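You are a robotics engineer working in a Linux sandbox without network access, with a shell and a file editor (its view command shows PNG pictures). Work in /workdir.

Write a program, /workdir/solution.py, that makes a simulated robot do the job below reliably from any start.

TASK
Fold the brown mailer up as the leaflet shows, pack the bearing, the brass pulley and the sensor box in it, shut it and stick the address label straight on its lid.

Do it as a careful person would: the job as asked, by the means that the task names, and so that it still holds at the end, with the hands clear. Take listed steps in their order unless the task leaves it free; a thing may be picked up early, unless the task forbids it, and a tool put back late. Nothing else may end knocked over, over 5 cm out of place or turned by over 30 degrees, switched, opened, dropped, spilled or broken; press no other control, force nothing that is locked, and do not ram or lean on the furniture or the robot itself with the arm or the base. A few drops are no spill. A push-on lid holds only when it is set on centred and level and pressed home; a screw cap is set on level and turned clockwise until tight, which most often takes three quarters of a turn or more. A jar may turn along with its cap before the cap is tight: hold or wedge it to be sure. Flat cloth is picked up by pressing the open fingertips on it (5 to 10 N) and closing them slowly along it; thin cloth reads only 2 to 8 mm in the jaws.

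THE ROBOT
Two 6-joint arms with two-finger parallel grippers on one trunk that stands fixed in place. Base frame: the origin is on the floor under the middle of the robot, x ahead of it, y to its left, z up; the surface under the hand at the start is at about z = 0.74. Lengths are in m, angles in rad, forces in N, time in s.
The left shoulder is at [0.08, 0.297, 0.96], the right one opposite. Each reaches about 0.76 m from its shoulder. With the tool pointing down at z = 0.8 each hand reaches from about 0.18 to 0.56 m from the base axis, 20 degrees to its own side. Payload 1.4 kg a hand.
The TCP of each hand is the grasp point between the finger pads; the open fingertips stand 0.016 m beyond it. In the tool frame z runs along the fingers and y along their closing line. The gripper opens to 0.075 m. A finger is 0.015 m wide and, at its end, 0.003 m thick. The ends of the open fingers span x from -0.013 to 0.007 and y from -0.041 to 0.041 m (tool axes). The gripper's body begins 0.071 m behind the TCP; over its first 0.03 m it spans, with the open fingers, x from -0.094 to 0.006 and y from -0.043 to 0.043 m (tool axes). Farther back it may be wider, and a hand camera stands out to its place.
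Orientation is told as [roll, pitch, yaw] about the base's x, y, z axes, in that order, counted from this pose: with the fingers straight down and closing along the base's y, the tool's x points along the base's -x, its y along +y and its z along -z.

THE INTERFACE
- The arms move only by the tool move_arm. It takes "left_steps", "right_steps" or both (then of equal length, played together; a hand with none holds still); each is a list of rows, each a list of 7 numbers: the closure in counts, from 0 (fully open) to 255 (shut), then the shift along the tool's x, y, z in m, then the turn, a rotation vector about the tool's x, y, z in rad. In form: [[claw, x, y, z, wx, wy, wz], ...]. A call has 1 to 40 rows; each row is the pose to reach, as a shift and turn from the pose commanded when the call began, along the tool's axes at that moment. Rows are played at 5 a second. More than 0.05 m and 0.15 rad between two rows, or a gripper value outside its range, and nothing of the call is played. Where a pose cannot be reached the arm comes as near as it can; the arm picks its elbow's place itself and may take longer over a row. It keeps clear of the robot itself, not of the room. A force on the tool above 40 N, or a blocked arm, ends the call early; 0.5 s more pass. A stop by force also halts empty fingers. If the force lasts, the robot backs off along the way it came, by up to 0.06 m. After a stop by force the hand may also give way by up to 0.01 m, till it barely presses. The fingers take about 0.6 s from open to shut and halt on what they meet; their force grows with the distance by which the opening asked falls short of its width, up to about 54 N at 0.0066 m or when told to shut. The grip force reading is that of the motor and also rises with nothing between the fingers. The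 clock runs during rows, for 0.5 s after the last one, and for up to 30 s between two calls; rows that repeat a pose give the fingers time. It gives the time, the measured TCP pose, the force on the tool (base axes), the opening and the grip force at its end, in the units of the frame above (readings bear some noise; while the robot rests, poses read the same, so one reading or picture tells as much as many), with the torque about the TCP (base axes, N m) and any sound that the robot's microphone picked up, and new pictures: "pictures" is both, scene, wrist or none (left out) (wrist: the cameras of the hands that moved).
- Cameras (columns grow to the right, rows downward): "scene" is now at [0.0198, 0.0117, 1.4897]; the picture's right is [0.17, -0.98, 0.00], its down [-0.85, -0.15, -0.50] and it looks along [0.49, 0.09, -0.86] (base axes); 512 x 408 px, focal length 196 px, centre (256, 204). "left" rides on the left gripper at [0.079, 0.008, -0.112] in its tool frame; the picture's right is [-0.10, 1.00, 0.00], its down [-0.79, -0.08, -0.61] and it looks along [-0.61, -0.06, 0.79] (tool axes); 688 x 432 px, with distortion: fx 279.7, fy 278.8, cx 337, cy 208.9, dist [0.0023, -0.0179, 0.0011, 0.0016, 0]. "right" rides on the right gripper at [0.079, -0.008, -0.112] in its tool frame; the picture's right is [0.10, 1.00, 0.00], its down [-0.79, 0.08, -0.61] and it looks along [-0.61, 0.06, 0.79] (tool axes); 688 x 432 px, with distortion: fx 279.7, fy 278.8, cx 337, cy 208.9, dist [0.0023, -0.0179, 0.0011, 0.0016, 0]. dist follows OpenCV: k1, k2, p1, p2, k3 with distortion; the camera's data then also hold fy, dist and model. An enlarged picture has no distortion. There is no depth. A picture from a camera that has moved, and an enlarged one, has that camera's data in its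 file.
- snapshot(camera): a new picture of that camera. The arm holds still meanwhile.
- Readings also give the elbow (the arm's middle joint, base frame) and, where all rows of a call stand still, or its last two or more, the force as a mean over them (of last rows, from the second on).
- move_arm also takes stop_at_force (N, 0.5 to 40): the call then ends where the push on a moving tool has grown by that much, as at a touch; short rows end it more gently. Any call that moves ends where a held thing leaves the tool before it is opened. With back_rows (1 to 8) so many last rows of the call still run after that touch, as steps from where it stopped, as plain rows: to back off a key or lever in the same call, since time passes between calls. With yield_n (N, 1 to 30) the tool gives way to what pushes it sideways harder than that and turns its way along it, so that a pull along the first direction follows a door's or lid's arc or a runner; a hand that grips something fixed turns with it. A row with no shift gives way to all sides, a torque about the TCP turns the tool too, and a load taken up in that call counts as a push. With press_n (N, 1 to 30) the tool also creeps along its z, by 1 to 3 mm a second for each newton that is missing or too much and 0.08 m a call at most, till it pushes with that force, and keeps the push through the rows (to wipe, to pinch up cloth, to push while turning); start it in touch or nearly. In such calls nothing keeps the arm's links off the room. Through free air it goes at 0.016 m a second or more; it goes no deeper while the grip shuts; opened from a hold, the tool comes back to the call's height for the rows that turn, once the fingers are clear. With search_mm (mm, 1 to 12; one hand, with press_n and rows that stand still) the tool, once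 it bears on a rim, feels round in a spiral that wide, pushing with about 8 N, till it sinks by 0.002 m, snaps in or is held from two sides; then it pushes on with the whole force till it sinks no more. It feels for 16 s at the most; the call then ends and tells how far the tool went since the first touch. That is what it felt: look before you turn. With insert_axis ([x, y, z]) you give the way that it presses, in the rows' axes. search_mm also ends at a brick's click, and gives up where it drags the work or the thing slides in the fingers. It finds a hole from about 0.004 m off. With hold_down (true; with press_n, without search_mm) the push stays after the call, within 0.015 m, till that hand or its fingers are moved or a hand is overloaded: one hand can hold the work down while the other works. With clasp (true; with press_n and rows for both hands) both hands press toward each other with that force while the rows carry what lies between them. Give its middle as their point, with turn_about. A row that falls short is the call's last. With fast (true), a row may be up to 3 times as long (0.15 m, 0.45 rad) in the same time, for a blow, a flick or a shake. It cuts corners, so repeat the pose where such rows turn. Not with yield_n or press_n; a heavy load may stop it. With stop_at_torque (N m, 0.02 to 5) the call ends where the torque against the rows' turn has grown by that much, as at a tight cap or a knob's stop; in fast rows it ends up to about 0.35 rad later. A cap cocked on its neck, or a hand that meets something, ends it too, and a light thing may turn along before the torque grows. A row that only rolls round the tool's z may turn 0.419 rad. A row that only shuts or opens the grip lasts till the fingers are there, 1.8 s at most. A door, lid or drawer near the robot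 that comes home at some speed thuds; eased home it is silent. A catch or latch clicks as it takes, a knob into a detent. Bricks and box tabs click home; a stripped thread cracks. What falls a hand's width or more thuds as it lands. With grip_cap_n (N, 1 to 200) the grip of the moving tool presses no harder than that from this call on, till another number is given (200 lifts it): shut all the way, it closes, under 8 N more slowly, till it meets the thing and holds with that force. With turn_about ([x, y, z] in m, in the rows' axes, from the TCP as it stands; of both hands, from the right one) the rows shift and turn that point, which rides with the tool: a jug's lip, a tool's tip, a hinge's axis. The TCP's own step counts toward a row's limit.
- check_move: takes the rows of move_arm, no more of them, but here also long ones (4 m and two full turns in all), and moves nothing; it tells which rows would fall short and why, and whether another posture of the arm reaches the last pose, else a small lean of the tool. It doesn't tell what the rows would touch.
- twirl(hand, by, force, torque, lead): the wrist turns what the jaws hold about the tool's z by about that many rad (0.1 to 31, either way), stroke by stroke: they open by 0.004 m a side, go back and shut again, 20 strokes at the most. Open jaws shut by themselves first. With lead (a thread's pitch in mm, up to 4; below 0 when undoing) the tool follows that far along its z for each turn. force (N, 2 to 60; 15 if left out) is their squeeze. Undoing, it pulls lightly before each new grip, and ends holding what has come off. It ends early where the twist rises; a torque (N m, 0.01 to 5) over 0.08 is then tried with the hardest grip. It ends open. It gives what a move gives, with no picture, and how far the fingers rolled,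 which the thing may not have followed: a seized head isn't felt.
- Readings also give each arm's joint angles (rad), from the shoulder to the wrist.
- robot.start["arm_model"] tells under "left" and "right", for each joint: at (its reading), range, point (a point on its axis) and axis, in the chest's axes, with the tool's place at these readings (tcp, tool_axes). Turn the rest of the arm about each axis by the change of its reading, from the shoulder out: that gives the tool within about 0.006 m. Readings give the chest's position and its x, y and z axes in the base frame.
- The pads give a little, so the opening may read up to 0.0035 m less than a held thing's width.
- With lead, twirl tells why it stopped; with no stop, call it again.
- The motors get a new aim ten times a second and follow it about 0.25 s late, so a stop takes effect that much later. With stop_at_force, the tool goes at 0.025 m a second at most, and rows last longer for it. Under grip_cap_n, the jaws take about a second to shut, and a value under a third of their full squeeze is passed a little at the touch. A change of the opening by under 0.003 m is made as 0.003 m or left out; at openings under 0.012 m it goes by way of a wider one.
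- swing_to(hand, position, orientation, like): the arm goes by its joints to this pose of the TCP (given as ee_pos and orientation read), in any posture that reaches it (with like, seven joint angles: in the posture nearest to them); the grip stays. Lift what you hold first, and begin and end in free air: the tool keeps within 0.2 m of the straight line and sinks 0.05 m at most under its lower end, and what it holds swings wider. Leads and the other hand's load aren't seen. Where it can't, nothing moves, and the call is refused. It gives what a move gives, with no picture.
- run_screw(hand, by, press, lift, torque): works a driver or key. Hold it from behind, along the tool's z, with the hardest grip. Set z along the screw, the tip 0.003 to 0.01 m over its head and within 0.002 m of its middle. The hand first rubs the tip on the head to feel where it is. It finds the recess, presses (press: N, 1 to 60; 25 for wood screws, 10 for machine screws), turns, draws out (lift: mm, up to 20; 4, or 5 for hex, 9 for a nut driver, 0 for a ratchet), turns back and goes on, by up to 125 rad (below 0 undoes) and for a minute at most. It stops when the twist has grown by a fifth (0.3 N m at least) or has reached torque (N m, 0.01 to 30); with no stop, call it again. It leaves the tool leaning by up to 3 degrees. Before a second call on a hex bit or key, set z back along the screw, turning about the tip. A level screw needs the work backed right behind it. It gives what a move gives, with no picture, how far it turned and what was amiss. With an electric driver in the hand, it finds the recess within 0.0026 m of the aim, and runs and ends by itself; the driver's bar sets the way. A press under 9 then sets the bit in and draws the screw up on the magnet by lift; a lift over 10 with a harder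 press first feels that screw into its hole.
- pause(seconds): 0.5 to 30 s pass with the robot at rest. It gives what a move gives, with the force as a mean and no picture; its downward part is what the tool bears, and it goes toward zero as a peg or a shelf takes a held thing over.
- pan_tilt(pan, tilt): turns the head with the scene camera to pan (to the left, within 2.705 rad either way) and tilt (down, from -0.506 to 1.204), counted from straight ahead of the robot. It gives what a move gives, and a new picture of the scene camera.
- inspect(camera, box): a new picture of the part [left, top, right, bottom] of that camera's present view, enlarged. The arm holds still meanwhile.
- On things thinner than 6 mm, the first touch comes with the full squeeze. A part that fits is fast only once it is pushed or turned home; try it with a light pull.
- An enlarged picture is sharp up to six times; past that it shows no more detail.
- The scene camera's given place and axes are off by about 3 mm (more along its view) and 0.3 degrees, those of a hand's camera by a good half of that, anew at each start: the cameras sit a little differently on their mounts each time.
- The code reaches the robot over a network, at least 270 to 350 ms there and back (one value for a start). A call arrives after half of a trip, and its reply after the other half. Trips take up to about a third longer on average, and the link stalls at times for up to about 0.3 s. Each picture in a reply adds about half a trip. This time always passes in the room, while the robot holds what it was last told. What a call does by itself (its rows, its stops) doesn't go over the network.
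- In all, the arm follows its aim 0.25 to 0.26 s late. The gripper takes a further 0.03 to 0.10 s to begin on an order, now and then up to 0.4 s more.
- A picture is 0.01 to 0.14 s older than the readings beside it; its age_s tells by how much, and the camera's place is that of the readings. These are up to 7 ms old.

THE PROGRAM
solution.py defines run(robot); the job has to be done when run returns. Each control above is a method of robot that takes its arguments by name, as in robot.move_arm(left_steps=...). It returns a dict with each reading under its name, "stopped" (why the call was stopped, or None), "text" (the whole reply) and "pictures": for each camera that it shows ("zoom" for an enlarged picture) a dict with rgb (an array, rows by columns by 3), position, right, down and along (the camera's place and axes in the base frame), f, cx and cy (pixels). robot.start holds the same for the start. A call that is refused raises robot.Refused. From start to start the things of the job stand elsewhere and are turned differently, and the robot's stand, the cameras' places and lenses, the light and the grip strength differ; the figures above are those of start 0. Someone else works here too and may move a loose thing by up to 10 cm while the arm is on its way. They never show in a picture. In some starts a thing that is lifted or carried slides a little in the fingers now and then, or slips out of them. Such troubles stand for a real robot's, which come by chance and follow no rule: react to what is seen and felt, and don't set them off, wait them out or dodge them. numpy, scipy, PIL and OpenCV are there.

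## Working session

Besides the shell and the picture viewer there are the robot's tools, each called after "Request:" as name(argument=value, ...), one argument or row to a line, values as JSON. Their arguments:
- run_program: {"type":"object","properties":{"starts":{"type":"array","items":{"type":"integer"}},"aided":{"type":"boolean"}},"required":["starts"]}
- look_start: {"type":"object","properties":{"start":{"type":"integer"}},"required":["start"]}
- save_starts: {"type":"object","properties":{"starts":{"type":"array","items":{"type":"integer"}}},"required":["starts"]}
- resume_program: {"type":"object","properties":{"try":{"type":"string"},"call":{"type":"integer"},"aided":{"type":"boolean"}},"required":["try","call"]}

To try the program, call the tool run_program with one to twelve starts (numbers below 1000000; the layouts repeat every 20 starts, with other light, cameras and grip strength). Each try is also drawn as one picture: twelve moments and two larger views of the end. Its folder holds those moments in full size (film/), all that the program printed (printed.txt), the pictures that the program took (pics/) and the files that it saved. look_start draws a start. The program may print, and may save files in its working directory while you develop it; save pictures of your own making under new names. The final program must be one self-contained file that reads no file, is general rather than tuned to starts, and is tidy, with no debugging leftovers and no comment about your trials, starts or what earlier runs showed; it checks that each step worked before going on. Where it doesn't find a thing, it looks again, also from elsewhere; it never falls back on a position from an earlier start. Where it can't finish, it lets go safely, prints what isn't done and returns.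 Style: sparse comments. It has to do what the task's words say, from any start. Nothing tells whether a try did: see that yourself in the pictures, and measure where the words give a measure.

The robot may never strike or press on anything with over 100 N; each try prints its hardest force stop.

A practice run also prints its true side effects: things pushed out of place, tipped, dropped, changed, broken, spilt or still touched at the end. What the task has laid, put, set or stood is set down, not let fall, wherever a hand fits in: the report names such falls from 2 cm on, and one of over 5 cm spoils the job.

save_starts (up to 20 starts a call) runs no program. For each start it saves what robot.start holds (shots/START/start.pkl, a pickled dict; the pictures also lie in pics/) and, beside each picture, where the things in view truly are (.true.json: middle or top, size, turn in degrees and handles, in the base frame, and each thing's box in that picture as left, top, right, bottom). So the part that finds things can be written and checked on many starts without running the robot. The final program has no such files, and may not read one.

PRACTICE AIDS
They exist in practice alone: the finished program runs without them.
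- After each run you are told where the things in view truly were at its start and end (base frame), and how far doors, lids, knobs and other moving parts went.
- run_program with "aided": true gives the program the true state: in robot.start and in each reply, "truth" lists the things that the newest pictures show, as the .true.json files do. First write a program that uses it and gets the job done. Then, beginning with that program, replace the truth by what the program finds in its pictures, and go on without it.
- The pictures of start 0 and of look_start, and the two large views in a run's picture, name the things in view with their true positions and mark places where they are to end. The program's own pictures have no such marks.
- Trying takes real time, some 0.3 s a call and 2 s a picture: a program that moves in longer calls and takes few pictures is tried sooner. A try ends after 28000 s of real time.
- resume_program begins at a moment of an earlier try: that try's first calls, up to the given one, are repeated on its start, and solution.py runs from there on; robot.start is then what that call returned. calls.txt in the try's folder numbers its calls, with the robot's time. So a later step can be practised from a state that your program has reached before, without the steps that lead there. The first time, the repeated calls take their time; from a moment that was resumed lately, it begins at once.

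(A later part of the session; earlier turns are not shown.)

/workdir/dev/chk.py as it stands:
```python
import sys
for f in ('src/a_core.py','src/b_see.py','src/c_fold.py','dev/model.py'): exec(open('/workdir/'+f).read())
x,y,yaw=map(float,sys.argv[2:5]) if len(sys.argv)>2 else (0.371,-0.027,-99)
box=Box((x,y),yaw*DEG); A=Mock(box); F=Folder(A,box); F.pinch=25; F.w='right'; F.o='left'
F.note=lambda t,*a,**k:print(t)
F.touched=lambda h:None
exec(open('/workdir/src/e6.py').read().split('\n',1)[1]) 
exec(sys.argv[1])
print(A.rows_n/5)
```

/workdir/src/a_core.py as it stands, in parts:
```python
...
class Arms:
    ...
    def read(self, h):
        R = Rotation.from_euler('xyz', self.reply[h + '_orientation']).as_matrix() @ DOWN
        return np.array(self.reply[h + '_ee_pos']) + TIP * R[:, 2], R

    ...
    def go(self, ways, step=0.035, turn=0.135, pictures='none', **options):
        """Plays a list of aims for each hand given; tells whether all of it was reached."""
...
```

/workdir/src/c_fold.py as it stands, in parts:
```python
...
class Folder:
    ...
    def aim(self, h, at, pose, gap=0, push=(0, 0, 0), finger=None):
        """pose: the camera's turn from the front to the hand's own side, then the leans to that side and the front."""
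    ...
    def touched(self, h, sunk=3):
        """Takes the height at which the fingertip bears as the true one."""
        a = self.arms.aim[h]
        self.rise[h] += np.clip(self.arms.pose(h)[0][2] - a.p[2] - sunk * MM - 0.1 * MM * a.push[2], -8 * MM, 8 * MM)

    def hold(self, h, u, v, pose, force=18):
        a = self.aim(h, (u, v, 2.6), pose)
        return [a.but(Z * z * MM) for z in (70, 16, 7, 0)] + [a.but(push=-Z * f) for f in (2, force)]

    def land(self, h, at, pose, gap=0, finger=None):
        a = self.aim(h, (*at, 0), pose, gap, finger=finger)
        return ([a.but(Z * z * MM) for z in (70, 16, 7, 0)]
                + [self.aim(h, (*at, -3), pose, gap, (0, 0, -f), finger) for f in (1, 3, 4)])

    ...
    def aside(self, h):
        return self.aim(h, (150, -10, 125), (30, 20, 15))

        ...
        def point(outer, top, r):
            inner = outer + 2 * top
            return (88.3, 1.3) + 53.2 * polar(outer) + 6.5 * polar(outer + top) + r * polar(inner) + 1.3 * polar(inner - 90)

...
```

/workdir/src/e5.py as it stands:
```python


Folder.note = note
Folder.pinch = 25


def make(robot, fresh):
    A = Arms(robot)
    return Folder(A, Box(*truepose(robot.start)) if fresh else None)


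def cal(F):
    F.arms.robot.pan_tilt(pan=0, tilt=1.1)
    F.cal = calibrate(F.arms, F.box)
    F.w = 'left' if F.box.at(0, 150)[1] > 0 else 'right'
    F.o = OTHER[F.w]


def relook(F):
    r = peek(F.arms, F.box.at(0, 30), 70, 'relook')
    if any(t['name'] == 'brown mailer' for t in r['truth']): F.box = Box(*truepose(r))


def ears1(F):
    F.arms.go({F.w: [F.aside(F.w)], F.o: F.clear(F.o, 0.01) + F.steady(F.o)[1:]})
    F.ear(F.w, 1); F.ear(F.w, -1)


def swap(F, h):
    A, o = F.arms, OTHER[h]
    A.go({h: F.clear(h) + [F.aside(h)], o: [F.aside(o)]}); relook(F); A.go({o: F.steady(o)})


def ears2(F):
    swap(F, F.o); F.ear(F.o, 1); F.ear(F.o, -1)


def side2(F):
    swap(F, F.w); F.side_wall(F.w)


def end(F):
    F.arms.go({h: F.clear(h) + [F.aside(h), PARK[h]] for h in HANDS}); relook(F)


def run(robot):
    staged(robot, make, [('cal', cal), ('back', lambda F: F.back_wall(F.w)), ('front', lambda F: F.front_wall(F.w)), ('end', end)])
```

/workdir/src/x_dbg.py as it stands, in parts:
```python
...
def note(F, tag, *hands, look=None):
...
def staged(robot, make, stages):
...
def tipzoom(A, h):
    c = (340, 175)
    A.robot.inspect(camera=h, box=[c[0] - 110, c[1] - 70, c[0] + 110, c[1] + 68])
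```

View /tmp/m.png

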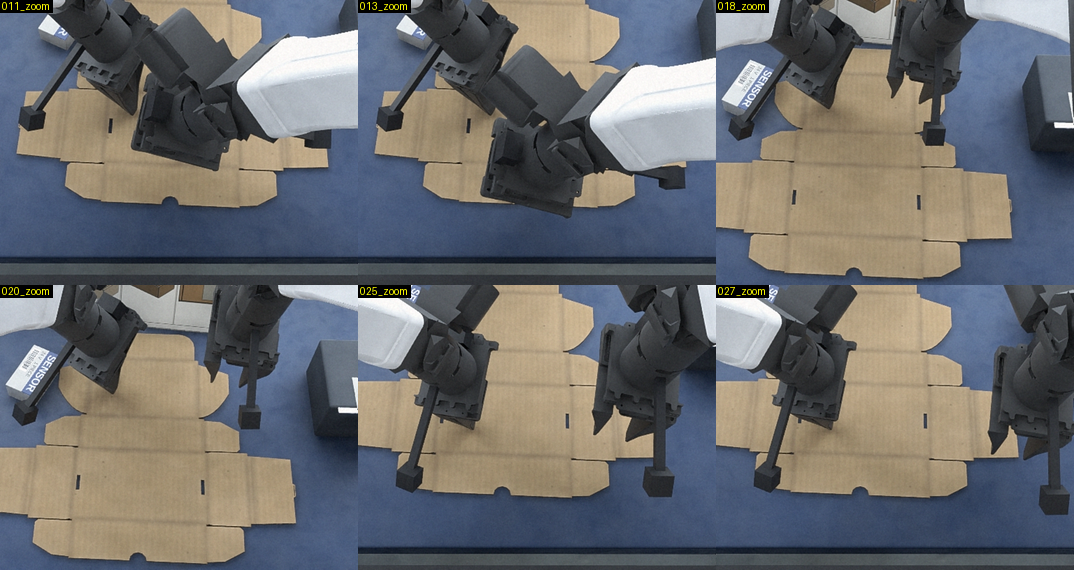

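```bash
cd /workdir; ls runs; for i in 1 2 3 4; do echo "#### e$i"; cat src/e$i.py | head -70; done | cut -c1-220
```

```text
002_start1
003_start0
004_start0
005_start0
006_start0
007_start0
008_start0
009_start0
010_start14
011_start14
012_start14
013_start0
013_start13
013_start14
014_start1
014_start15
014_start21
015_start14
015_start17
015_start19
016_start4
016_start6
017_start4
018_start1
019_start4
020_start4
021_start1
021_start15
022_start1
023_start1
024_start1
025_start1
026_start1
027_start1
028_start1
029_start1
#### e1


PARK = {h: Aim([0.25, 0.5 * SIDE[h], 0.99], DOWN, OPEN) for h in HANDS}


def calibrate(A, box):
    cal = {h: Calibration(h) for h in HANDS}
    mid = box.at(0, 50)
    x = np.clip(mid[0], 0.33, 0.40); y = np.clip(mid[1], -0.08, 0.08)
    poses = [((0, .10, .10), -20), ((0, .13, .07), -70), ((-.03, .11, .12), -45)]
    for k, (d, yaw) in enumerate(poses):
        A.go({h: [Aim(np.array([x + d[0], y + d[1] * SIDE[h], TABLE + d[2]]), tool(yaw * DEG * SIDE[h], Y * SIDE[h], 0.15 if k != 1 else 0), OPEN)] for h in HANDS}, step=0.045, pictures='wrist')
        for h in HANDS:
            ok = cal[h].add(A, View(A.reply['pictures'][h]), box)
            print(h, ok, np.round(cal[h].x[:6] / DEG, 2), np.round(cal[h].x[6:9] * 1000, 1))
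    for h in HANDS:
        A.aim[h] = Aim(*A.pose(h), OPEN)
    return cal


def square(h, p, closing, R_lean=np.eye(3)):
    """Vertical tool closing along the given line, in the better of its two turns."""
    a = np.arctan2(closing[1], closing[0]) - np.pi / 2
    return max((R_lean @ tool(a + k * np.pi) for k in (0, 1)), key=lambda R: min(0.5, inverse(h, p, R)[1]) - 0.01 * abs(inverse(h, p, R)[0][5]))


def edge_roll(A, h, hinge, out, L, theta=0.0, roll=38 * DEG, press=18.0, squeeze=10, tag=''):
    reach = L * np.cos(theta) + CARD * np.sin(theta)
    b = OPEN - 5 * MM - reach
    B = hinge - out * b + Z * CARD
    ax = np.cross(out, Z)
    R = square(h, B, out)
    d = L * np.sin(theta)
    def aim(alpha, gap, span, push):
        Q = rot(ax * alpha)
        n = Q @ out
        F = -Z * push
        return Aim(B + n * span / 2, Q @ R, gap, F, np.cross(-n * span / 2, F) * (alpha > 0))
    a0 = aim(-2 * DEG, OPEN, OPEN, 0)
    A.go({h: [a0.but(Z * 0.06), a0.but(Z * 0.008)]}); A.settle(h); show(A, h, 'over')
    A.go({h: [aim(-2 * DEG, OPEN, OPEN, 10)] * 2}); show(A, h, 'down')
    A.go({h: [aim(-2 * DEG, OPEN - 0.02, OPEN - 5 * MM, 8)] * 4}, grip_cap_n=squeeze); show(A, h, 'closed')
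    way = []
    for alpha in np.linspace(0, roll, int(roll / 0.125) + 2)[1:]:
        th = np.linspace(0, 2.5, 500)
        e = np.array([b + L * np.cos(th), L * np.sin(th)])
        k = np.argmax(e[1] * np.cos(alpha) - e[0] * np.sin(alpha) >= d)
        span = e[0, k] * np.cos(alpha) + e[1, k] * np.sin(alpha)
        way.append(aim(alpha, span - 0.012, span, press))
    print('margin', min(inverse(h, *A.command(h, a))[1] for a in way)); A.go({h: way}, turn=0.145, grip_cap_n=squeeze); show(A, h, 'rolled, expect %d gap %d' % (th[k] / DEG, span * 1000))
    peek(A, hinge, tag=tag)
    last = aim(roll, A.gap(h) + 0.004, span, 0)
    A.go({h: [last.but(push=-Z * 5), last.but(Z * 0.01), last.but(Z * 0.05)]})
    return peek(A, hinge, tag='free')


def now(r, name):
    return [t['now'] for t in r['truth'] if t['name'] == 'brown mailer ' + name][0] * DEG


def run(robot):
    A = Arms(robot)
    box = Box(*truepose(robot.start))
    robot.pan_tilt(pan=0, tilt=1.1)
    cal = calibrate(A, box)
    print(box.centre, box.yaw / DEG)
    w = 'left' if box.centre[1] > 0 else 'right'; o = OTHER[w]; s = SIDE[w]
    A.go({o: [Aim([0.3, -0.3 * s, 0.9], tool(0), OPEN)]})
    e = 35 * np.sign(box.u @ (shoulder(w) - box.centre))
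    th = 0
#### e2


PARK = {h: Aim([0.25, 0.5 * SIDE[h], 0.99], DOWN, OPEN) for h in HANDS}


def calibrate(A, box):
    cal = {h: Calibration(h) for h in HANDS}
    mid = box.at(0, 50)
    x = np.clip(mid[0], 0.33, 0.40); y = np.clip(mid[1], -0.08, 0.08)
    poses = [((0, .10, .10), -20), ((0, .13, .07), -70), ((-.03, .11, .12), -45)]
    for k, (d, yaw) in enumerate(poses):
        A.go({h: [Aim(np.array([x + d[0], y + d[1] * SIDE[h], TABLE + d[2]]), tool(yaw * DEG * SIDE[h], Y * SIDE[h], 0.15 if k != 1 else 0), OPEN)] for h in HANDS}, step=0.045, pictures='wrist')
        for h in HANDS:
            ok = cal[h].add(A, View(A.reply['pictures'][h]), box)
            print(h, ok, np.round(cal[h].x[:6] / DEG, 2), np.round(cal[h].x[6:9] * 1000, 1))
    for h in HANDS:
        A.aim[h] = Aim(*A.pose(h), OPEN)
    return cal


def square(h, p, closing, R_lean=np.eye(3)):
    """Vertical tool closing along the given line, in the better of its two turns."""
    a = np.arctan2(closing[1], closing[0]) - np.pi / 2
    return max((R_lean @ tool(a + k * np.pi) for k in (0, 1)), key=lambda R: min(0.5, inverse(h, p, R)[1]) - 0.01 * abs(inverse(h, p, R)[0][5]))


def edge_roll(A, h, hinge, out, L, theta=0.0, roll=38 * DEG, press=18.0, squeeze=10, tag=''):
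    reach = L * np.cos(theta) + CARD * np.sin(theta)
    b = OPEN - 5 * MM - reach
    B = hinge - out * b + Z * CARD
    ax = np.cross(out, Z)
    R = square(h, B, out)
    d = L * np.sin(theta)
    def aim(alpha, gap, span, push):
        Q = rot(ax * alpha)
        n = Q @ out
        F = -Z * push
        return Aim(B + n * span / 2, Q @ R, gap, F, np.cross(-n * span / 2, F) * (alpha > 0))
    a0 = aim(-2 * DEG, OPEN, OPEN, 0)
    A.go({h: [a0.but(Z * 0.06), a0.but(Z * 0.008)]}); A.settle(h); show(A, h, 'over')
    A.go({h: [aim(-2 * DEG, OPEN, OPEN, 10)] * 2}); show(A, h, 'down')
    A.go({h: [aim(-2 * DEG, OPEN - 0.02, OPEN - 5 * MM, 8)] * 4}, grip_cap_n=squeeze); show(A, h, 'closed')
    way = []
    for alpha in np.linspace(0, roll, int(roll / 0.125) + 2)[1:]:
        th = np.linspace(0, 2.5, 500)
        e = np.array([b + L * np.cos(th), L * np.sin(th)])
        k = np.argmax(e[1] * np.cos(alpha) - e[0] * np.sin(alpha) >= d)
        span = e[0, k] * np.cos(alpha) + e[1, k] * np.sin(alpha)
        way.append(aim(alpha, span - 0.012, span, press))
    print('margin', min(inverse(h, *A.command(h, a))[1] for a in way)); A.go({h: way}, turn=0.145, grip_cap_n=squeeze); show(A, h, 'rolled, expect %d gap %d' % (th[k] / DEG, span * 1000))
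    peek(A, hinge, tag=tag)
    last = aim(roll, A.gap(h) + 0.004, span, 0)
    A.go({h: [last.but(push=-Z * 5), last.but(Z * 0.01), last.but(Z * 0.05)]})
    return peek(A, hinge, tag='free')


def now(r, name):
    return [t['now'] for t in r['truth'] if t['name'] == 'brown mailer ' + name][0] * DEG


def run(robot):
    A = Arms(robot)
    import os; print(os.getcwd(), os.path.exists('/workdir/runs/016_start4/log.txt'))
    A.offset = {'left': np.array([0.57, -1.73, 1.73, -1.07, 2.04, -1.6]) * DEG, 'right': np.array([-0.37, -0.68, 0.63, 0.67, 0.17, 1.74]) * DEG}
    for h in HANDS: A.resync(h, A.gap(h))
    box = Box(*truepose(robot.start))
    w = 'left'; o = OTHER[w]; s = SIDE[w]; e = -35
    hinge = box.at(e, -51.5, 1.3); out = -box.v
    hp = box.at(30, 14, 2.6)
    lean = unit((shoulder(o) - hp) * [1, 1, 0])
#### e3


PARK = {h: Aim([0.25, 0.5 * SIDE[h], 0.99], DOWN, OPEN) for h in HANDS}


def calibrate(A, box):
    cal = {h: Calibration(h) for h in HANDS}
    mid = box.at(0, 50)
    x = np.clip(mid[0], 0.33, 0.40); y = np.clip(mid[1], -0.08, 0.08)
    poses = [((0, .10, .10), -20), ((0, .13, .07), -70), ((-.03, .11, .12), -45)]
    for k, (d, yaw) in enumerate(poses):
        A.go({h: [Aim(np.array([x + d[0], y + d[1] * SIDE[h], TABLE + d[2]]), tool(yaw * DEG * SIDE[h], Y * SIDE[h], 0.15 if k != 1 else 0), OPEN)] for h in HANDS}, step=0.045, pictures='wrist')
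        for h in HANDS:
            ok = cal[h].add(A, View(A.reply['pictures'][h]), box)
            print(h, ok, np.round(cal[h].x[:6] / DEG, 2), np.round(cal[h].x[6:9] * 1000, 1))
    for h in HANDS:
        A.aim[h] = Aim(*A.pose(h), OPEN)
    return cal


def square(h, p, closing, R_lean=np.eye(3)):
    """Vertical tool closing along the given line, in the better of its two turns."""
    a = np.arctan2(closing[1], closing[0]) - np.pi / 2
    return max((R_lean @ tool(a + k * np.pi) for k in (0, 1)), key=lambda R: min(0.5, inverse(h, p, R)[1]) - 0.01 * abs(inverse(h, p, R)[0][5]))


def edge_roll(A, h, hinge, out, L, theta=0.0, roll=38 * DEG, press=18.0, squeeze=10, tag=''):
    reach = L * np.cos(theta) + CARD * np.sin(theta)
    b = OPEN - 5 * MM - reach
    B = hinge - out * b + Z * CARD
    ax = np.cross(out, Z)
    R = square(h, B, out)
    d = L * np.sin(theta)
    def aim(alpha, gap, span, push):
        Q = rot(ax * alpha)
        n = Q @ out
        F = -Z * push
        return Aim(B + n * span / 2, Q @ R, gap, F, np.cross(-n * span / 2, F) * (alpha > 0))
    a0 = aim(-2 * DEG, OPEN, OPEN, 0)
    A.go({h: [a0.but(Z * 0.06), a0.but(Z * 0.008)]}); A.settle(h); show(A, h, 'over')
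    A.go({h: [aim(-2 * DEG, OPEN, OPEN, 10)] * 2}); show(A, h, 'down')
    A.go({h: [aim(-2 * DEG, OPEN - 0.02, OPEN - 5 * MM, 8)] * 4}, grip_cap_n=squeeze); show(A, h, 'closed')
    way = []
    for alpha in np.linspace(0, roll, int(roll / 0.125) + 2)[1:]:
        th = np.linspace(0, 2.5, 500)
        e = np.array([b + L * np.cos(th), L * np.sin(th)])
        k = np.argmax(e[1] * np.cos(alpha) - e[0] * np.sin(alpha) >= d)
        span = e[0, k] * np.cos(alpha) + e[1, k] * np.sin(alpha)
        way.append(aim(alpha, span - 0.012, span, press))
    print('margin', min(inverse(h, *A.command(h, a))[1] for a in way)); A.go({h: way}, turn=0.145, grip_cap_n=squeeze); show(A, h, 'rolled, expect %d gap %d' % (th[k] / DEG, span * 1000))
    peek(A, hinge, tag=tag)
    last = aim(roll, A.gap(h) + 0.004, span, 0)
    A.go({h: [last.but(push=-Z * 5), last.but(Z * 0.01), last.but(Z * 0.05)]})
    return peek(A, hinge, tag='free')


def now(r, name):
    return [t['now'] for t in r['truth'] if t['name'] == 'brown mailer ' + name][0] * DEG


def run(robot):
    A = Arms(robot)
    box = Box(*truepose(robot.start))
    robot.pan_tilt(pan=0, tilt=1.1)
    cal = calibrate(A, box)
    h = 'right'
    A.go({'left': [Aim([0.3, 0.3, 0.9], tool(0), OPEN)]})
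    p = box.at(10, 20, 2.6); R = tool(40 * DEG)
    a = Aim(p, R, OPEN)
    A.go({h: [a.but(Z * 0.05), a.but(Z * 0.006)]}); A.settle(h)
#### e4


PARK = {h: Aim([0.25, 0.5 * SIDE[h], 0.99], DOWN, OPEN) for h in HANDS}


def calibrate(A, box):
    cal = {h: Calibration(h) for h in HANDS}
    mid = box.at(0, 50)
    x = np.clip(mid[0], 0.33, 0.40); y = np.clip(mid[1], -0.08, 0.08)
    poses = [((0, .10, .10), -20), ((0, .13, .07), -70), ((-.03, .11, .12), -45)]
    for k, (d, yaw) in enumerate(poses):
        A.go({h: [Aim(np.array([x + d[0], y + d[1] * SIDE[h], TABLE + d[2]]), tool(yaw * DEG * SIDE[h], Y * SIDE[h], 0.15 if k != 1 else 0), OPEN)] for h in HANDS}, step=0.045, pictures='wrist')
        for h in HANDS:
            ok = cal[h].add(A, View(A.reply['pictures'][h]), box)
            print(h, ok, np.round(cal[h].x[:6] / DEG, 2), np.round(cal[h].x[6:9] * 1000, 1))
    for h in HANDS:
        A.aim[h] = Aim(*A.pose(h), OPEN)
    return cal


def square(h, p, closing, R_lean=np.eye(3)):
    """Vertical tool closing along the given line, in the better of its two turns."""
    a = np.arctan2(closing[1], closing[0]) - np.pi / 2
    return max((R_lean @ tool(a + k * np.pi) for k in (0, 1)), key=lambda R: min(0.5, inverse(h, p, R)[1]) - 0.01 * abs(inverse(h, p, R)[0][5]))


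def edge_roll(A, h, hinge, out, L, theta=0.0, roll=38 * DEG, press=24.0, squeeze=8, tag='', close=False):
    reach = L * np.cos(theta) + CARD * np.sin(theta)
    b = OPEN - 5 * MM - reach
    B = hinge - out * b + Z * CARD
    ax = np.cross(out, Z)
    R = square(h, B, out)
    d = L * np.sin(theta)
    def aim(alpha, gap, span, push):
        Q = rot(ax * alpha)
        n = Q @ out
        F = -Z * push
        return Aim(B + n * span / 2, Q @ R, gap, F, np.cross(-n * span / 2, F) * (alpha > 0))
    a0 = aim(-2 * DEG, OPEN, OPEN, 0)
    A.go({h: [a0.but(Z * 0.06), a0.but(Z * 0.008)]}); A.settle(h); show(A, h, 'over')
    A.go({h: [aim(-2 * DEG, OPEN, OPEN, 10)] * 2}); show(A, h, 'down')
    A.go({h: [aim(-2 * DEG, OPEN - 0.02, OPEN - 5 * MM, 8)] * 4}, grip_cap_n=squeeze); show(A, h, 'closed')
    way = []
    for alpha in np.linspace(0, roll, int(roll / 0.125) + 2)[1:]:
        th = np.linspace(0, 2.5, 500)
        e = np.array([b + L * np.cos(th), L * np.sin(th)])
        k = np.argmax(e[1] * np.cos(alpha) - e[0] * np.sin(alpha) >= d)
        span = e[0, k] * np.cos(alpha) + e[1, k] * np.sin(alpha)
        way.append(aim(alpha, 0.0, span, press))
    print('margin', min(inverse(h, *A.command(h, a))[1] for a in way)); A.go({h: way}, turn=0.145, grip_cap_n=squeeze); show(A, h, 'rolled, expect %d gap %d' % (th[k] / DEG, span * 1000))
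    peek(A, hinge, tag=tag)
    if close:
        for cap in (12, 16, 16):
            span = max(A.gap(h) - 0.015, 0.003)
            A.go({h: [aim(roll, 0.0, (A.gap(h) + span) / 2, press)] + [aim(roll, 0.0, span, press)] * 4}, grip_cap_n=cap); show(A, h, 'closing'); peek(A, hinge)
        span = A.gap(h)
        A.go({h: [aim(roll, span + 0.004, span, press), aim(roll, 0.035, 0.035, press), aim(0, 0.065, 0.065, 10), aim(0, 0.07, 0.07, 0).but(Z * 0.06)]})
        return peek(A, hinge, tag='free')
    last = aim(roll, A.gap(h) + 0.004, span, 0)
    A.go({h: [last.but(push=-Z * 5), last.but(Z * 0.01), last.but(Z * 0.05)]})
    return peek(A, hinge, tag='free')


def now(r, name):
    return [t['now'] for t in r['truth'] if t['name'] == 'brown mailer ' + name][0] * DEG


def run(robot):
    A = Arms(robot)
    A.offset = {'left': np.array([0.57, -1.73, 1.73, -1.07, 2.04, -1.6]) * DEG, 'right': np.array([-0.37, -0.68, 0.63, 0.67, 0.17, 1.74]) * DEG}
```

```bash
cd /workdir; for r in 016 017 018 019 020 021; do ./lg $r | cut -c1-170 | grep -v '^left True\|^right True' | head -42; done; sed -n 70,100p src/e1.py | cut -c1-200
```

```text
## /workdir/runs/016_start4/log.txt
[0.414 0.144 0.74 ] -145.99250758026773
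[20/36] over l [344. 185. 748.] err [-0.2 0.2 -0.9] rot [0. 0.2 0.2] F [ 0. 0. -0.] gap 75.0
[22/38] down l [342. 189. 743.] err [-1.7 3.5 1.9] rot [0.5 0.2 0.2] F [-1. 2. 14.] gap 74.7
[23/42] closed l [342. 187. 743.] err [-3.2 4.2 2. ] rot [0. 0.4 0.1] F [-2. 2. 11.] gap 64.0
margin 0.5743806539163361
[25/47] rolled, expect 32 gap 68 l [347. 183. 759.] err [-1. 3.8 1.7] rot [-0.2 0.3 0.4] F [-2. 2. 19.] gap 55.0
 fw=3 | [0.414, 0.144, 0.741] yaw -146.0 tilt 0
 free fw=3 | [0.414, 0.144, 0.742] yaw -146.0 tilt 0
[33/62] over l [345. 185. 748.] err [ 0.8 0.3 -1.2] rot [ 0.1 -0.1 -0.1] F [ 3. -0. -1.] gap 75.0
[34/64] down l [344. 187. 743.] err [-0.5 2. 2.1] rot [ 0.5 0.1 -0.2] F [-1. 2. 13.] gap 74.7
[36/68] closed l [344. 187. 744.] err [-1.6 3.5 2.3] rot [0.3 0.6 0. ] F [-2. 3. 11.] gap 64.0
margin 0.5763675528351828
[38/74] rolled, expect 35 gap 67 l [348. 183. 759.] err [-0.1 3.6 2.1] rot [0.4 0.1 0.1] F [ 0. 1. 20.] gap 56.0
 fw=8 | [0.415, 0.143, 0.741] yaw -146.0 tilt 0
 free fw=8 | [0.415, 0.143, 0.742] yaw -146.0 tilt 0
[44/87] over l [344. 183. 749.] err [-0.6 -0.1 -0.2] rot [ 0.1 -0. 0.1] F [0. 0. 1.] gap 75.0
[46/89] down l [342. 185. 743.] err [-2.5 2.3 2. ] rot [0.3 0.2 0.2] F [ 1. -0. 15.] gap 75.0
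[47/94] closed l [342. 183. 744.] err [-3.7 2.3 2.4] rot [ 0.2 0.5 -0.2] F [-1. 1. 12.] gap 68.5
margin 0.3184712083165826
[50/100] rolled, expect 56 gap 63 l [349. 175. 766.] err [-2.2 2.1 3.8] rot [-0.4 0.9 0.4] F [-2. 1. 19.] gap 55.3
 fw=47 row=1 | [0.419, 0.138, 0.741] yaw -145.0 tilt 0
 free fw=25 row=1 | [0.419, 0.138, 0.742] yaw -145.0 tilt 0
!! stopped in row 22 (right hand): the arm was blocked (hand on something outside); the commanded pose is now the measured one []
[62/123] hold r [469. 152. 752.] err [0. 0. 0.] rot [0. 0. 0.] F [-2. -4. 4.] gap 0.0
[62/123] start l [323. 214. 746.] err [-1.2 0.2 -0.1] rot [-0. 0. -0.1] F [-1. 0. -1.] gap 0.0
[66/132] top 110 l [358. 152. 778.] err [-9.4 0. -4. ] rot [-0.1 1.8 -0.4] F [-4. 3. 0.] gap 0.0
 fw=59 bw=4 low=1 row=1 | [0.432, 0.123, 0.746] yaw -138.0 tilt 4
 rest fw=29 low=1 | [0.434, 0.125, 0.742] yaw -139.0 tilt 0
[72/146] top 140 l [377. 137. 768.] err [-0.9 1.1 -3.4] rot [ 0.6 -0.2 -0. ] F [-1. 0. 0.] gap 0.0
 fw=29 low=1 | [0.434, 0.125, 0.742] yaw -139.0 tilt 0
 rest fw=29 low=1 | [0.434, 0.125, 0.742] yaw -139.0 tilt 0
[79/158] top 160 l [374. 136. 747.] err [ -8.9 7.5 -12.6] rot [2.1 1.9 0.5] F [-2. 1. 2.] gap 0.0
 fw=29 low=1 | [0.434, 0.125, 0.742] yaw -139.0 tilt 0
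 rest fw=29 low=1 | [0.434, 0.125, 0.742] yaw -139.0 tilt 0
[86/172] top 180 l [372. 137. 743.] err [-12.6 11. -2.4] rot [1.1 2.3 0.5] F [-4. 5. 24.] gap 0.0
 fw=29 low=1 | [0.434, 0.124, 0.741] yaw -139.0 tilt 0
 rest fw=29 | [0.436, 0.121, 0.742] yaw -139.0 tilt 0
 end fw=29 | [0.436, 0.121, 0.742] yaw -139.0 tilt 0
## /workdir/runs/016_start6/log.txt
left False [-0.19 -0.2 0.4 -0.06 0.32 -1.92] [ 0.1 -0. 0. ]
[ 0.325 -0.153 0.74 ] -30.173520029644333
## /workdir/runs/017_start4/log.txt
/workdir/runs/017_start4 True
!! stopped in row 20 (right hand): the arm was blocked (hand on something outside); the commanded pose is now the measured one []
[62/100] hold r [447. 141. 753.] err [0. 0. 0.] rot [0. 0. 0.] F [1. 2. 1.] gap 0.0
[62/100] start l [325. 211. 749.] err [ 1.4 -2.3 2.4] rot [ 0. -0.4 0.2] F [-1. -0. -0.] gap 0.0
[65/109] top 110 l [357. 152. 777.] err [-9.8 0.1 -5.5] rot [1. 1.9 0.2] F [-3. 2. -1.] gap 0.0
 fw=56 bw=5 low=1 row=1 | [0.43, 0.125, 0.746] yaw -137.0 tilt 5
 rest fw=28 low=1 lid=1 | [0.432, 0.129, 0.742] yaw -139.0 tilt 0
[73/125] top 140 l [379. 134. 771.] err [ 1.4 -1.6 -0.1] rot [ 1. -0.5 0.2] F [0. 1. 0.] gap 0.0
 fw=28 low=1 | [0.432, 0.129, 0.742] yaw -139.0 tilt 0
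 rest fw=28 low=1 lid=1 | [0.432, 0.129, 0.742] yaw -139.0 tilt 0
[80/136] top 160 l [377. 134. 749.] err [ -6.1 5. -10.6] rot [2.4 1.8 0.7] F [-3. 1. 2.] gap 0.0
 fw=28 low=1 | [0.432, 0.129, 0.742] yaw -139.0 tilt 0
 rest fw=28 low=1 lid=1 | [0.432, 0.129, 0.741] yaw -139.0 tilt 0
[87/152] top 180 l [375. 133. 743.] err [-9.7 7.6 -2.2] rot [1.4 2.2 0.9] F [-4. 6. 21.] gap 0.0
 fw=28 | [0.433, 0.128, 0.741] yaw -139.0 tilt 0
 rest fw=28 | [0.433, 0.126, 0.742] yaw -139.0 tilt 0
 end fw=28 | [0.433, 0.126, 0.742] yaw -139.0 tilt 0
## /workdir/runs/018_start1/log.txt
[21/43] press r [388. -41. 737.] err [-1.3 -0.9 -6.1] rot [-0.3 0.2 -0.1] F [ 1. -0. 19.] gap 74.9
3 0.0732 5.3 27.4
5 0.073 5.6 29.3
7 0.073 4.6 31.3
10 0.0682 6.7 33.2
14 0.053 7.4 35.5
20 0.0283 7.2 37.6
[42/88] press 6 r [388. -42. 740.] err [-1.6 -2. -3. ] rot [-0.5 0.1 -0.1] F [ 0. -0. 6.] gap 74.9
 | [0.372, -0.027, 0.741] yaw -99.0 tilt 0
[45/99] drag r [397. -85. 740.] err [ 7.5 15.6 -2.2] rot [ 2.1 -1.8 0.4] F [2. 4. 4.] gap 74.9
 [-0.11, -0.12, 0.01]
 | [0.375, -0.055, 0.742] yaw -99.0 tilt 0
[48/106] drag r [388. -57. 741.] err [ -1.6 -17.2 -1.9] rot [-2.8 0.5 -0. ] F [-3. -6. 5.] gap 74.9
 [0.08, 0.07, 0.09]
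 | [0.37, -0.038, 0.741] yaw -99.0 tilt 0
[50/115] turn r [400. -34. 742.] err [10.7 6.2 -0.9] rot [ 1.5 -2.3 -0.3] F [4. 3. 7.] gap 74.9
 [-0.01, 0.24, -0.07]
 | [0.37, -0.038, 0.741] yaw -99.0 tilt 0
[53/124] turn r [384. -53. 740.] err [ -5.1 -12.8 -2.2] rot [-2.6 1. 0.9] F [-3. -5. 6.] gap 74.9
 [0.19, 0.11, 0.1]
 | [0.369, -0.036, 0.741] yaw -100.0 tilt 0
[57/134] press 16 r [388. -44. 737.] err [-1.1 -4.1 -5.4] rot [-0.4 0.6 -0.1] F [-2. -4. 16.] gap 74.9
 | [0.369, -0.036, 0.741] yaw -100.0 tilt 0
[59/142] drag r [397. -64. 740.] err [ 8.1 36.2 -2.5] rot [ 5.9 -2.8 0.9] F [-1. 6. 15.] gap 74.4
 [-0.47, -0.27, 0.03]
 | [0.375, -0.05, 0.742] yaw -99.0 tilt 0
[62/150] drag r [393. -58. 738.] err [ 3.7 -17.6 -4.4] rot [-1.8 0.5 0.3] F [ 1. -6. 16.] gap 74.4
 [0.43, 0.37, 0.1]
 | [0.375, -0.05, 0.741] yaw -99.0 tilt 0
[64/157] turn r [403. -34. 739.] err [13.6 6. -3.3] rot [ 2.5 -2.1 -0.9] F [ 4. 1. 16.] gap 74.6
 [-0.05, 0.52, -0.11]
 | [0.375, -0.05, 0.741] yaw -99.0 tilt 0
[67/165] turn r [391. -56. 739.] err [ 1.9 -15.9 -3.6] rot [-2.4 0.1 1.1] F [ 1. -2. 13.] gap 74.6
 [0.26, 0.24, 0.16]
 | [0.375, -0.05, 0.741] yaw -99.0 tilt 0
[73/176] lean 0 f 10 r [390. -41. 739.] err [ 1.2 -0.8 -3.9] rot [-0.2 -0.5 -0.1] F [ 0. -0. 10.] gap 0.0
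 cmd off [ -9. -7. -28.] 0.04
[75/179] lean 0 f 15 r [391. -42. 737.] err [ 1.4 -1.5 -5.2] rot [-0.3 -0.3 -0.1] F [-1. -0. 14.] gap 0.0
 cmd off [-14. -11. -41.] 0.06
[77/182] lean 0 f 20 r [391. -42. 737.] err [ 1.5 -1.6 -6. ] rot [-0.4 -0.4 -0.2] F [ 1. 2. 21.] gap 0.0
 cmd off [-20. -16. -55.] 0.07
## /workdir/runs/019_start4/log.txt
[57/9] over l [339. 165. 750.] err [ 0.9 -1.5 0.3] rot [-0.8 -0. -0.1] F [ 2. -2. 1.] gap 75.0
[59/13] down l [339. 166. 746.] err [0.7 0.1 4.7] rot [-0.2 0.1 -0. ] F [ 1. -1. 19.] gap 74.7
[60/17] closed l [334. 171. 745.] err [-5.7 6.5 3.6] rot [ 1.1 1.5 -0.2] F [-2. 1. 14.] gap 56.8
margin 0.3420083868583623
[64/25] rolled, expect 81 gap 55 l [351. 151. 750.] err [ 3.1 -2.4 -10.6] rot [-1.1 -0.5 1.1] F [-2. -0. 24.] gap 5.5
 fw=11 rfe=1 | [0.42, 0.138, 0.742] yaw -145.0 tilt 0
!! stopped in row 3 (left hand): the force on the tool passed its limit at 44 N (the readings are from after the stop); the commanded pose is now the measured one []
[66/33] closing l [341. 155. 754.] err [0. 0. 0.] rot [0. 0. 0.] F [-0. 0. 1.] gap 0.0
 rfe=1 fw=11 | [0.42, 0.139, 0.742] yaw -145.0 tilt 0
!! None ['left : row 1 (row 1: joint 4 at its end (1 is at the shoulder); short by 0.027 m and 0.07 rad)']
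[68/38] closing l [342. 155. 754.] err [0. 0. 0.] rot [0. 0. 0.] F [-1. 1. 1.] gap 0.0
 rfe=1 fw=11 | [0.42, 0.139, 0.742] yaw -145.0 tilt 0
!! None ['left : row 1 (row 1: joint 4 at its end (1 is at the shoulder); short by 0.028 m and 0.07 rad)']
[69/43] closing l [342. 155. 754.] err [0. 0. 0.] rot [0. 0. 0.] F [-1. 1. 2.] gap 0.0
 rfe=1 fw=11 | [0.42, 0.139, 0.742] yaw -145.0 tilt 0
!! None ['left : row 1 (row 1: joint 4 at its end (1 is at the shoulder); short by 0.028 m and 0.07 rad)']
 free rfe=1 fw=11 | [0.42, 0.139, 0.742] yaw -145.0 tilt 0
[76/60] over l [342. 167. 746.] err [ 5.1 -2.2 -2.8] rot [-0.3 -1.2 0.7] F [ 2. -1. -0.] gap 73.0
[78/63] down l [342. 170. 744.] err [4.9 0.3 2.8] rot [ 0.1 -1. 0.7] F [-3. 0. 14.] gap 72.7
[80/67] closed l [343. 166. 744.] err [ 4.6 -0.9 2.6] rot [-0.2 -0.7 0.5] F [-4. 2. 11.] gap 55.0
margin 0.3176046367827794
[82/74] rolled, expect 62 gap 62 l [353. 157. 764.] err [ 7.7 -1.4 1.7] rot [-1.4 -0. 1.4] F [-5. 3. 24.] gap 48.0
 fw=48 rfe=1 | [0.43, 0.125, 0.742] yaw -143.0 tilt 0
!! stopped in row 3 (left hand): the force on the tool passed its limit at 43 N (the readings are from after the stop); the commanded pose is now the measured one []
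[84/81] closing l [344. 162. 774.] err [0. 0. 0.] rot [0. 0. 0.] F [ 1. -1. -0.] gap 46.0
 fw=18 rfe=1 | [0.435, 0.121, 0.741] yaw -145.0 tilt 0
!! None ['left : row 1 (row 1: joint 4 at its end (1 is at the shoulder); short by 0.026 m and 0.07 rad)']
[86/86] closing l [349. 159. 768.] err [0. 0. 0.] rot [0. 0. 0.] F [-2. 0. 1.] gap 39.5
 fw=15 rfe=1 | [0.434, 0.121, 0.742] yaw -145.0 tilt 0
!! None ['left : row 1 (row 1: joint 4 at its end (1 is at the shoulder); short by 0.025 m and 0.052 rad)']
[88/91] closing l [351. 158. 767.] err [0. 0. 0.] rot [0. 0. 0.] F [-2. 1. 1.] gap 12.5
 fw=15 rfe=1 | [0.434, 0.121, 0.742] yaw -145.0 tilt 0
!! None ['left : row 1 (row 1: joint 4 at its end (1 is at the shoulder); short by 0.026 m and 0.052 rad)']
 free fw=15 rfe=1 | [0.434, 0.121, 0.742] yaw -145.0 tilt 0
[95/110] over l [355. 150. 750.] err [ 3.4 -1.7 0.5] rot [-0.6 -0.8 0.2] F [ 2. -2. -1.] gap 72.5
[97/114] down l [355. 152. 747.] err [2.7 0.1 5.5] rot [ 0.2 -0.4 0.2] F [ 0. -2. 14.] gap 72.5
[98/118] closed l [350. 155. 745.] err [-3.5 5.8 4.1] rot [ 1.6 0.9 -0.4] F [-4. 2. 14.] gap 55.8
margin 0.22255534619751738
!! stopped in row 9 (left hand): the force on the tool passed its limit at 40 N (the readings are from after the stop); the commanded pose is now the measured one []
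[101/125] rolled, expect 68 gap 60 l [353. 146. 760.] err [0. 0. 0.] rot [0. 0. 0.] F [ 0. -1. 2.] gap 21.0
 fw=13 rfe=1 row=1 | [0.431, 0.123, 0.742] yaw -146.0 tilt 0
## /workdir/runs/020_start4/log.txt
/workdir/runs/020_start4 True
[61/11] hold r [399. 106. 748.] err [-3. -3. 5.] rot [-0.6 0.1 -0.2] F [-1. -0. 19.] gap 0.0
[61/11] start l [383. 251. 749.] err [ 1.8 -2.2 2.9] rot [ 0.1 -0.5 -0.1] F [-1. -0. 0.] gap 0.0
[64/18] top 110 l [425. 191. 782.] err [ 1. -0.7 0.2] rot [ 0.5 -0.1 0.1] F [-3. 2. 0.] gap 0.0
 fw=108 row=1 | [0.42, 0.138, 0.741] yaw -146.0 tilt 0
 rest fw=58 row=1 | [0.42, 0.138, 0.741] yaw -146.0 tilt 0
[71/36] top 140 l [436. 175. 775.] err [ 0.8 -1.2 3.9] rot [-0. -0.5 -0.2] F [-2. 3. 4.] gap 0.0
 fw=135 lfe=-2 rfe=-2 | [0.42, 0.138, 0.741] yaw -146.0 tilt 0
 rest fw=72 lfe=-1 rfe=-1 | [0.42, 0.138, 0.741] yaw -146.0 tilt 0
[78/51] top 160 l [439. 171. 771.] err [-1.2 1.9 11.3] rot [-1.1 -0.3 0.2] F [-6. 4. 11.] gap 0.0
 fw=143 lfe=-18 rfe=-18 | [0.42, 0.138, 0.741] yaw -146.0 tilt 0
 rest fw=80 lfe=-5 rfe=-5 | [0.42, 0.138, 0.741] yaw -146.0 tilt 0
[86/71] top 180 l [446. 164. 759.] err [ 3.2 -2.3 13.9] rot [-2.5 -1.5 -0.5] F [-3. 2. 19.] gap 0.0
 fw=160 lfe=-68 rfe=-74 | [0.42, 0.138, 0.741] yaw -146.0 tilt 0
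 rest fw=90 lfe=-34 rfe=-37 | [0.42, 0.138, 0.741] yaw -146.0 tilt 0
[94/93] top 180 l [445. 165. 758.] err [ 3. -0.8 12.5] rot [-0.7 -1.1 -0.1] F [-4. 3. 23.] gap 0.0
 fw=161 lfe=-72 rfe=-77 | [0.42, 0.138, 0.741] yaw -146.0 tilt 0
 rest fw=94 lfe=-38 rfe=-41 | [0.42, 0.138, 0.741] yaw -146.0 tilt 0
 end fw=94 lfe=-38 rfe=-41 | [0.416, 0.134, 0.742] yaw -146.0 tilt 0
## /workdir/runs/021_start1/log.txt
left 3 [ 0.05 -1.42 2.43 -2.77 -1.3 0.1 ] [-0.9 -0.5 0. ]
right 3 [-0.52 2.75 -3.82 3.97 -0.96 -2.33] [1.4 0.5 0.3]
== after cal call 4 real 30
## /workdir/runs/021_start15/log.txt
left 3 [ 0.58 -0.11 -0.19 0.22 1.65 0.07] [ 1.1 -1.6 0.2]
right 3 [ 0.98 -1.6 1.82 -1.91 -1.48 -1.64] [0.5 0.1 0.1]
== after cal call 4 real 30
    th = 0
    for k in range(3):
        hinge = box.at(e, -51.5); out = -box.v
        r = edge_roll(A, w, hinge, out, 54.2 * MM, th, roll=(25 if th < 0.05 else 38) * DEG)
        th = now(r, 'front wall'); box = Box(*truepose(r))
        if th > 0.25: break
    hinge = box.at(e, -51.5, 1.3); out = -box.v
    hp = box.at(-e * 1.5, 15, 2.6)
    lean = unit((shoulder(o) - hp) * [1, 1, 0])
    hold = Aim(hp, tool(np.arctan2(-lean[1], -lean[0]) + 0 * SIDE[o], lean + box.v * 0.5, 30 * DEG), 0.0)
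    R = tool(np.arctan2(-out[1], -out[0]), out, 35 * DEG)
    R = square(w, hinge, out, rot(np.cross(Z, out) * 40 * DEG))
    def arc(th, r=0.042):
        th = th * DEG
        return Aim(hinge + r * (out * np.cos(th) + Z * np.sin(th)) + 0.004 * (out * np.sin(th) - Z * np.cos(th)), R, 0.0)
    st = Aim(hinge + out * 0.065 + Z * 0.005, R, 0.0)
    A.go({w: [A.aim[w].but(Z * 0.03), st.but(Z * 0.08), st]}, grip_cap_n=200)
    A.go({o: [hold.but(Z * 0.06), hold, hold.but(push=-Z * 20)]})
    show(A, o, 'hold'); show(A, w, 'start')
    for top in (110, 140, 160, 180):
        ts = list(range(10 if top == 110 else 50, top + 1, 10))
        way = [arc(t).but(push=(-out * np.sin(t * DEG) + Z * np.cos(t * DEG)) * (5 if t < 175 else 15) * (k > 1)) for k, t in enumerate(ts)]
        A.go({w: way + way[-1:]}); show(A, w, 'top %d' % top); peek(A, hinge)
        A.go({w: [a.but(push=[0, 0, 0]) for a in way[::-2]] + [arc(45)]}); peek(A, hinge, tag='rest')
    A.go({h: [A.aim[h].but(Z * 0.08, push=[0, 0, 0])] for h in HANDS}); peek(A, hinge, tag='end')
    A.go({h: [PARK[h]] for h in HANDS})
    robot.pan_tilt(pan=2, tilt=-0.4)
```

```bash
cd /workdir; python3 - <<'E'
from PIL import Image
import glob
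ims=[]
for r,n,box in (('028','009',(150,130,560,330)),('028','014',(150,130,560,330)),('028','022',(150,130,560,330)),('028','026',(150,130,560,330))):
    im=Image.open(glob.glob(f'runs/{r}*/pics/{n}_zoom.png')[0]).crop(box); ims.append(im.resize((820,400),Image.LANCZOS).point(lambda v:min(255,int(255*(v/255)**0.6))))
M=Image.new('RGB',(1640,800))
for i,im in enumerate(ims): M.paste(im,(i%2*820,i//2*400))
M.save('/tmp/m.png')
E
```

```text
(no output)
```

View /tmp/m.png

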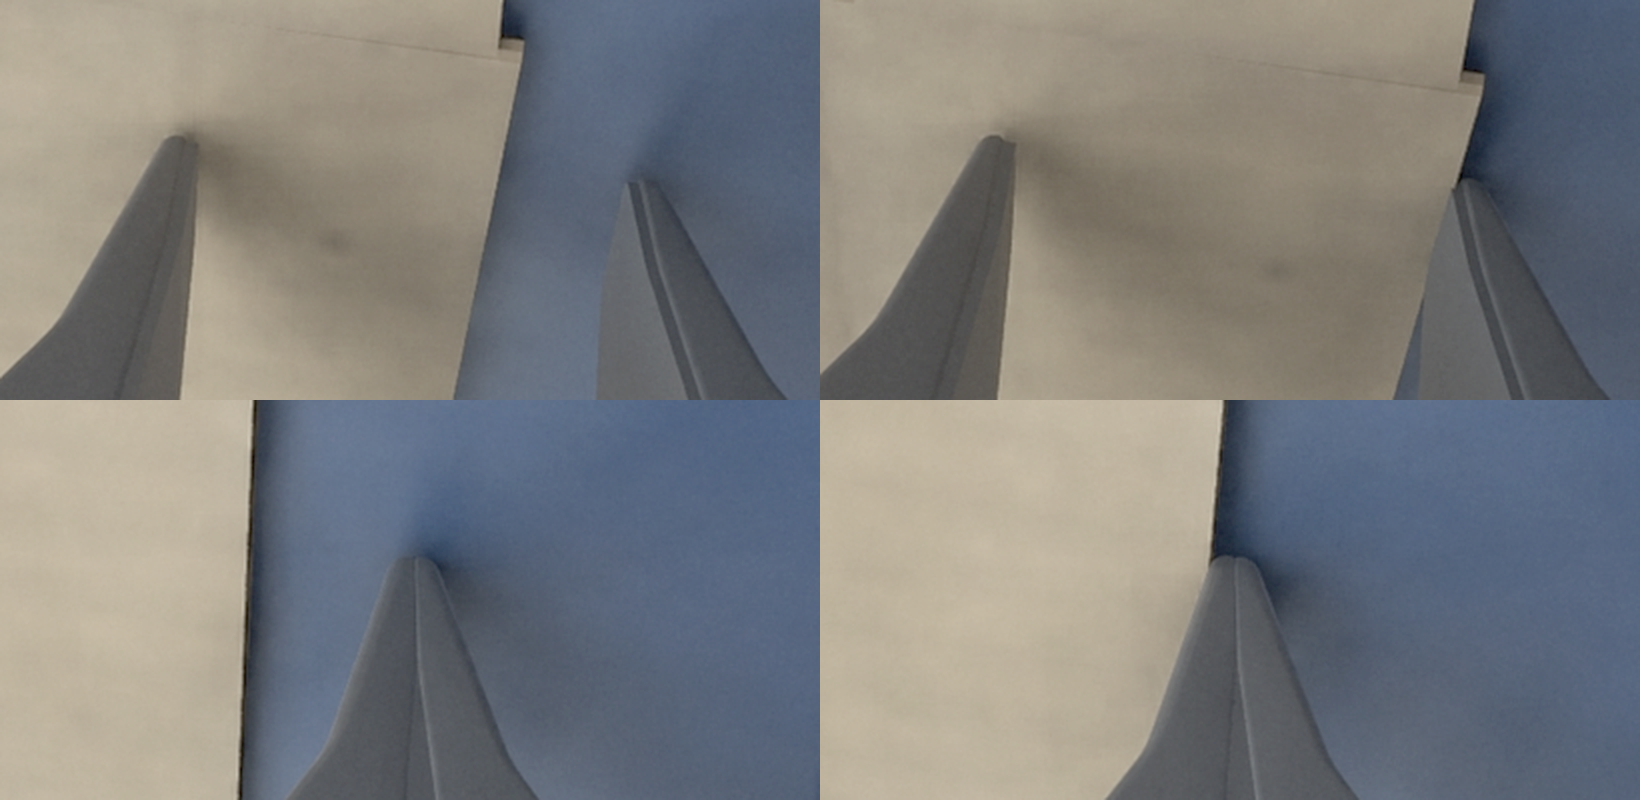

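```bash
cd /workdir; cat > src/e6.py <<'E'
exec(open('/workdir/src/e5.py').read())


def test(F):
    A, h, o = F.arms, F.w, F.o
    A.go({h: [F.aside(h)], o: F.hold(o, 50, 22, (25, 42, 0), 24)}); F.note('hold', o)
    for k, (pose, gap, u, C) in enumerate((((90, 35, 9), 70, 24, 8), ((90, 35, 25), 36, 24, 8), ((90, 20, 18), 60, 24, 8))):
        fin, e = -Y, -105.7
        at = lambda s, z, f, dn: F.aim(h, (u, e - s, z), pose, gap, (0, f, -dn), fin)
        A.go({h: F.land(h, (u, e - 11), pose, gap, fin)}); F.touched(h); F.note('landed', h)
        A.go({h: [at(s, 0, f, 5) for s, f in ((10, 1), (10, 2), (8, 3), (4, 3.5), (0, 3.5), (0, 4.5), (0, 6), (0, C))]}); F.note('push', h); tipzoom(A, h)
        A.go({h: [at(0, 0, C, d) for d in (3, 1, 0)]}); F.note('light', h)
        A.go({h: [at(0, z, C, -d) for z, d in ((1, 1), (3, 2), (6, 2))]}); F.note('up', h, look=(0, -100))
        tipzoom(A, h)
        A.go({h: [at(0, 0, 2, 1), at(12, 5, 0, 0), at(12, 20, 0, 0), at(-8, 20, 0, 0), at(-8, 2, 0, 0), at(-8, 2, 0, 4), at(-8, 20, 0, 0)]})
        relook(F)


def run(robot):
    staged(robot, make, [('cal', cal), ('test', test)])
E
./mk e6; python3 dev/chk.py 'tipzoom=relook=lambda *a:None; test(F)' | grep hands | sort -k4 -n | head -3
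```

```text
smoke ok: == after test call 34 real 3
   3 rows: hands 10 cam/f2-1@0
   8 rows: hands 10 cam/f2-1@0
   8 rows: hands 10 cam/f2-1@6
```

Request:
resume_program(
  try="022_start1",
  call=4,
  aided=true,
)

```text
start 1: the program ran to its end; ended at 66 s after 32 calls; force stops 1, the hardest at 40 N; side effects: none; picture: runs/030_start1/film.png
truly, at the start (base frame, m): brown mailer middle [0.371, -0.027, 0.741], turned -99.0 degrees; bearing middle [0.399, 0.262, 0.749], turned -117.0 degrees; brown mailer inside top [0.375, -0.028, 0.743], turned -99.0 degrees; brass pulley middle [0.486, 0.278, 0.753], turned -111.0 degrees; sensor box middle [0.547, 0.114, 0.753], turned 149.0 degrees; address label middle [0.46, -0.329, 0.815], turned -91.0 degrees; brown mailer right front ear middle [0.278, -0.121, 0.741], turned to -0.0 degrees (shut 90.0, open 0.0); brown mailer right outer wall middle [0.353, -0.141, 0.741], turned to -0.0 degrees (shut 90.0, open 0.0); brown mailer right wall top middle [0.348, -0.17, 0.741], turned to -0.0 degrees (shut 90.0, open 0.0); brown mailer front wall middle [0.294, -0.015, 0.741], turned to 0.0 degrees (shut 90.0, open 0.0); brown mailer right inner wall middle [0.343, -0.199, 0.741], turned to -0.0 degrees (shut 90.0, open 0.0); brown mailer right back ear middle [0.43, -0.145, 0.741], turned to 0.0 degrees (shut 90.0, open 0.0); brown mailer left front ear middle [0.313, 0.091, 0.741], turned to -0.0 degrees (shut 90.0, open 0.0); brown mailer back wall middle [0.448, -0.04, 0.741], turned to -0.0 degrees (shut 90.0, open 0.0); brown mailer left inner wall middle [0.399, 0.144, 0.741], turned to -0.0 degrees (shut 90.0, open 0.0); brown mailer left wall top middle [0.394, 0.116, 0.741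], turned to -0.0 degrees (shut 90.0, open 0.0)
truly, at the end (base frame, m): brown mailer middle [0.392, -0.035, 0.741], turned -87.0 degrees; bearing middle [0.399, 0.262, 0.749], turned -117.0 degrees; brown mailer inside top [0.396, -0.035, 0.743], turned -87.0 degrees; brass pulley middle [0.486, 0.278, 0.753], turned -111.0 degrees; sensor box middle [0.547, 0.126, 0.753], turned 160.0 degrees; address label middle [0.46, -0.329, 0.815], turned -91.0 degrees; label feeder middle [0.504, -0.33, 0.777], turned -91.0 degrees; brown mailer right inner wall middle [0.4, -0.209, 0.742], turned to 0.0 degrees (shut 90.0, open 0.0)
truly, parts that move: brown mailer right front ear turns from 90 (shut) to 0 (open) degrees: -0 at the start, -0 to -0 on the way, 0 at the end; brown mailer right outer wall turns from 90 (shut) to 0 (open) degrees: -0 at the start, -0 to 0.1 on the way, 0 at the end; brown mailer right wall top turns from 90 (shut) to 0 (open) degrees: -0 at the start, -0 to -0 on the way, -0 at the end; brown mailer front wall turns from 90 (shut) to 0 (open) degrees: 0 at the start, 0 to 4.2 on the way, 0.4 at the end; brown mailer right inner wall turns from 90 (shut) to 0 (open) degrees: -0 at the start, -0 to -0 on the way, 0 at the end; brown mailer right back ear turns from 90 (shut) to 0 (open) degrees: 0 at the start, 0 to 0 on the way, 0 at the end; brown mailer left front ear turns from 90 (shut) to 0 (open) degrees: -0 at the start, -0 to 0.1 on the way, 0.1 at the end; brown mailer back wall turns from 90 (shut) to 0 (open) degrees: -0 at the start, -0 to 0.1 on the way, 0 at the end
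```

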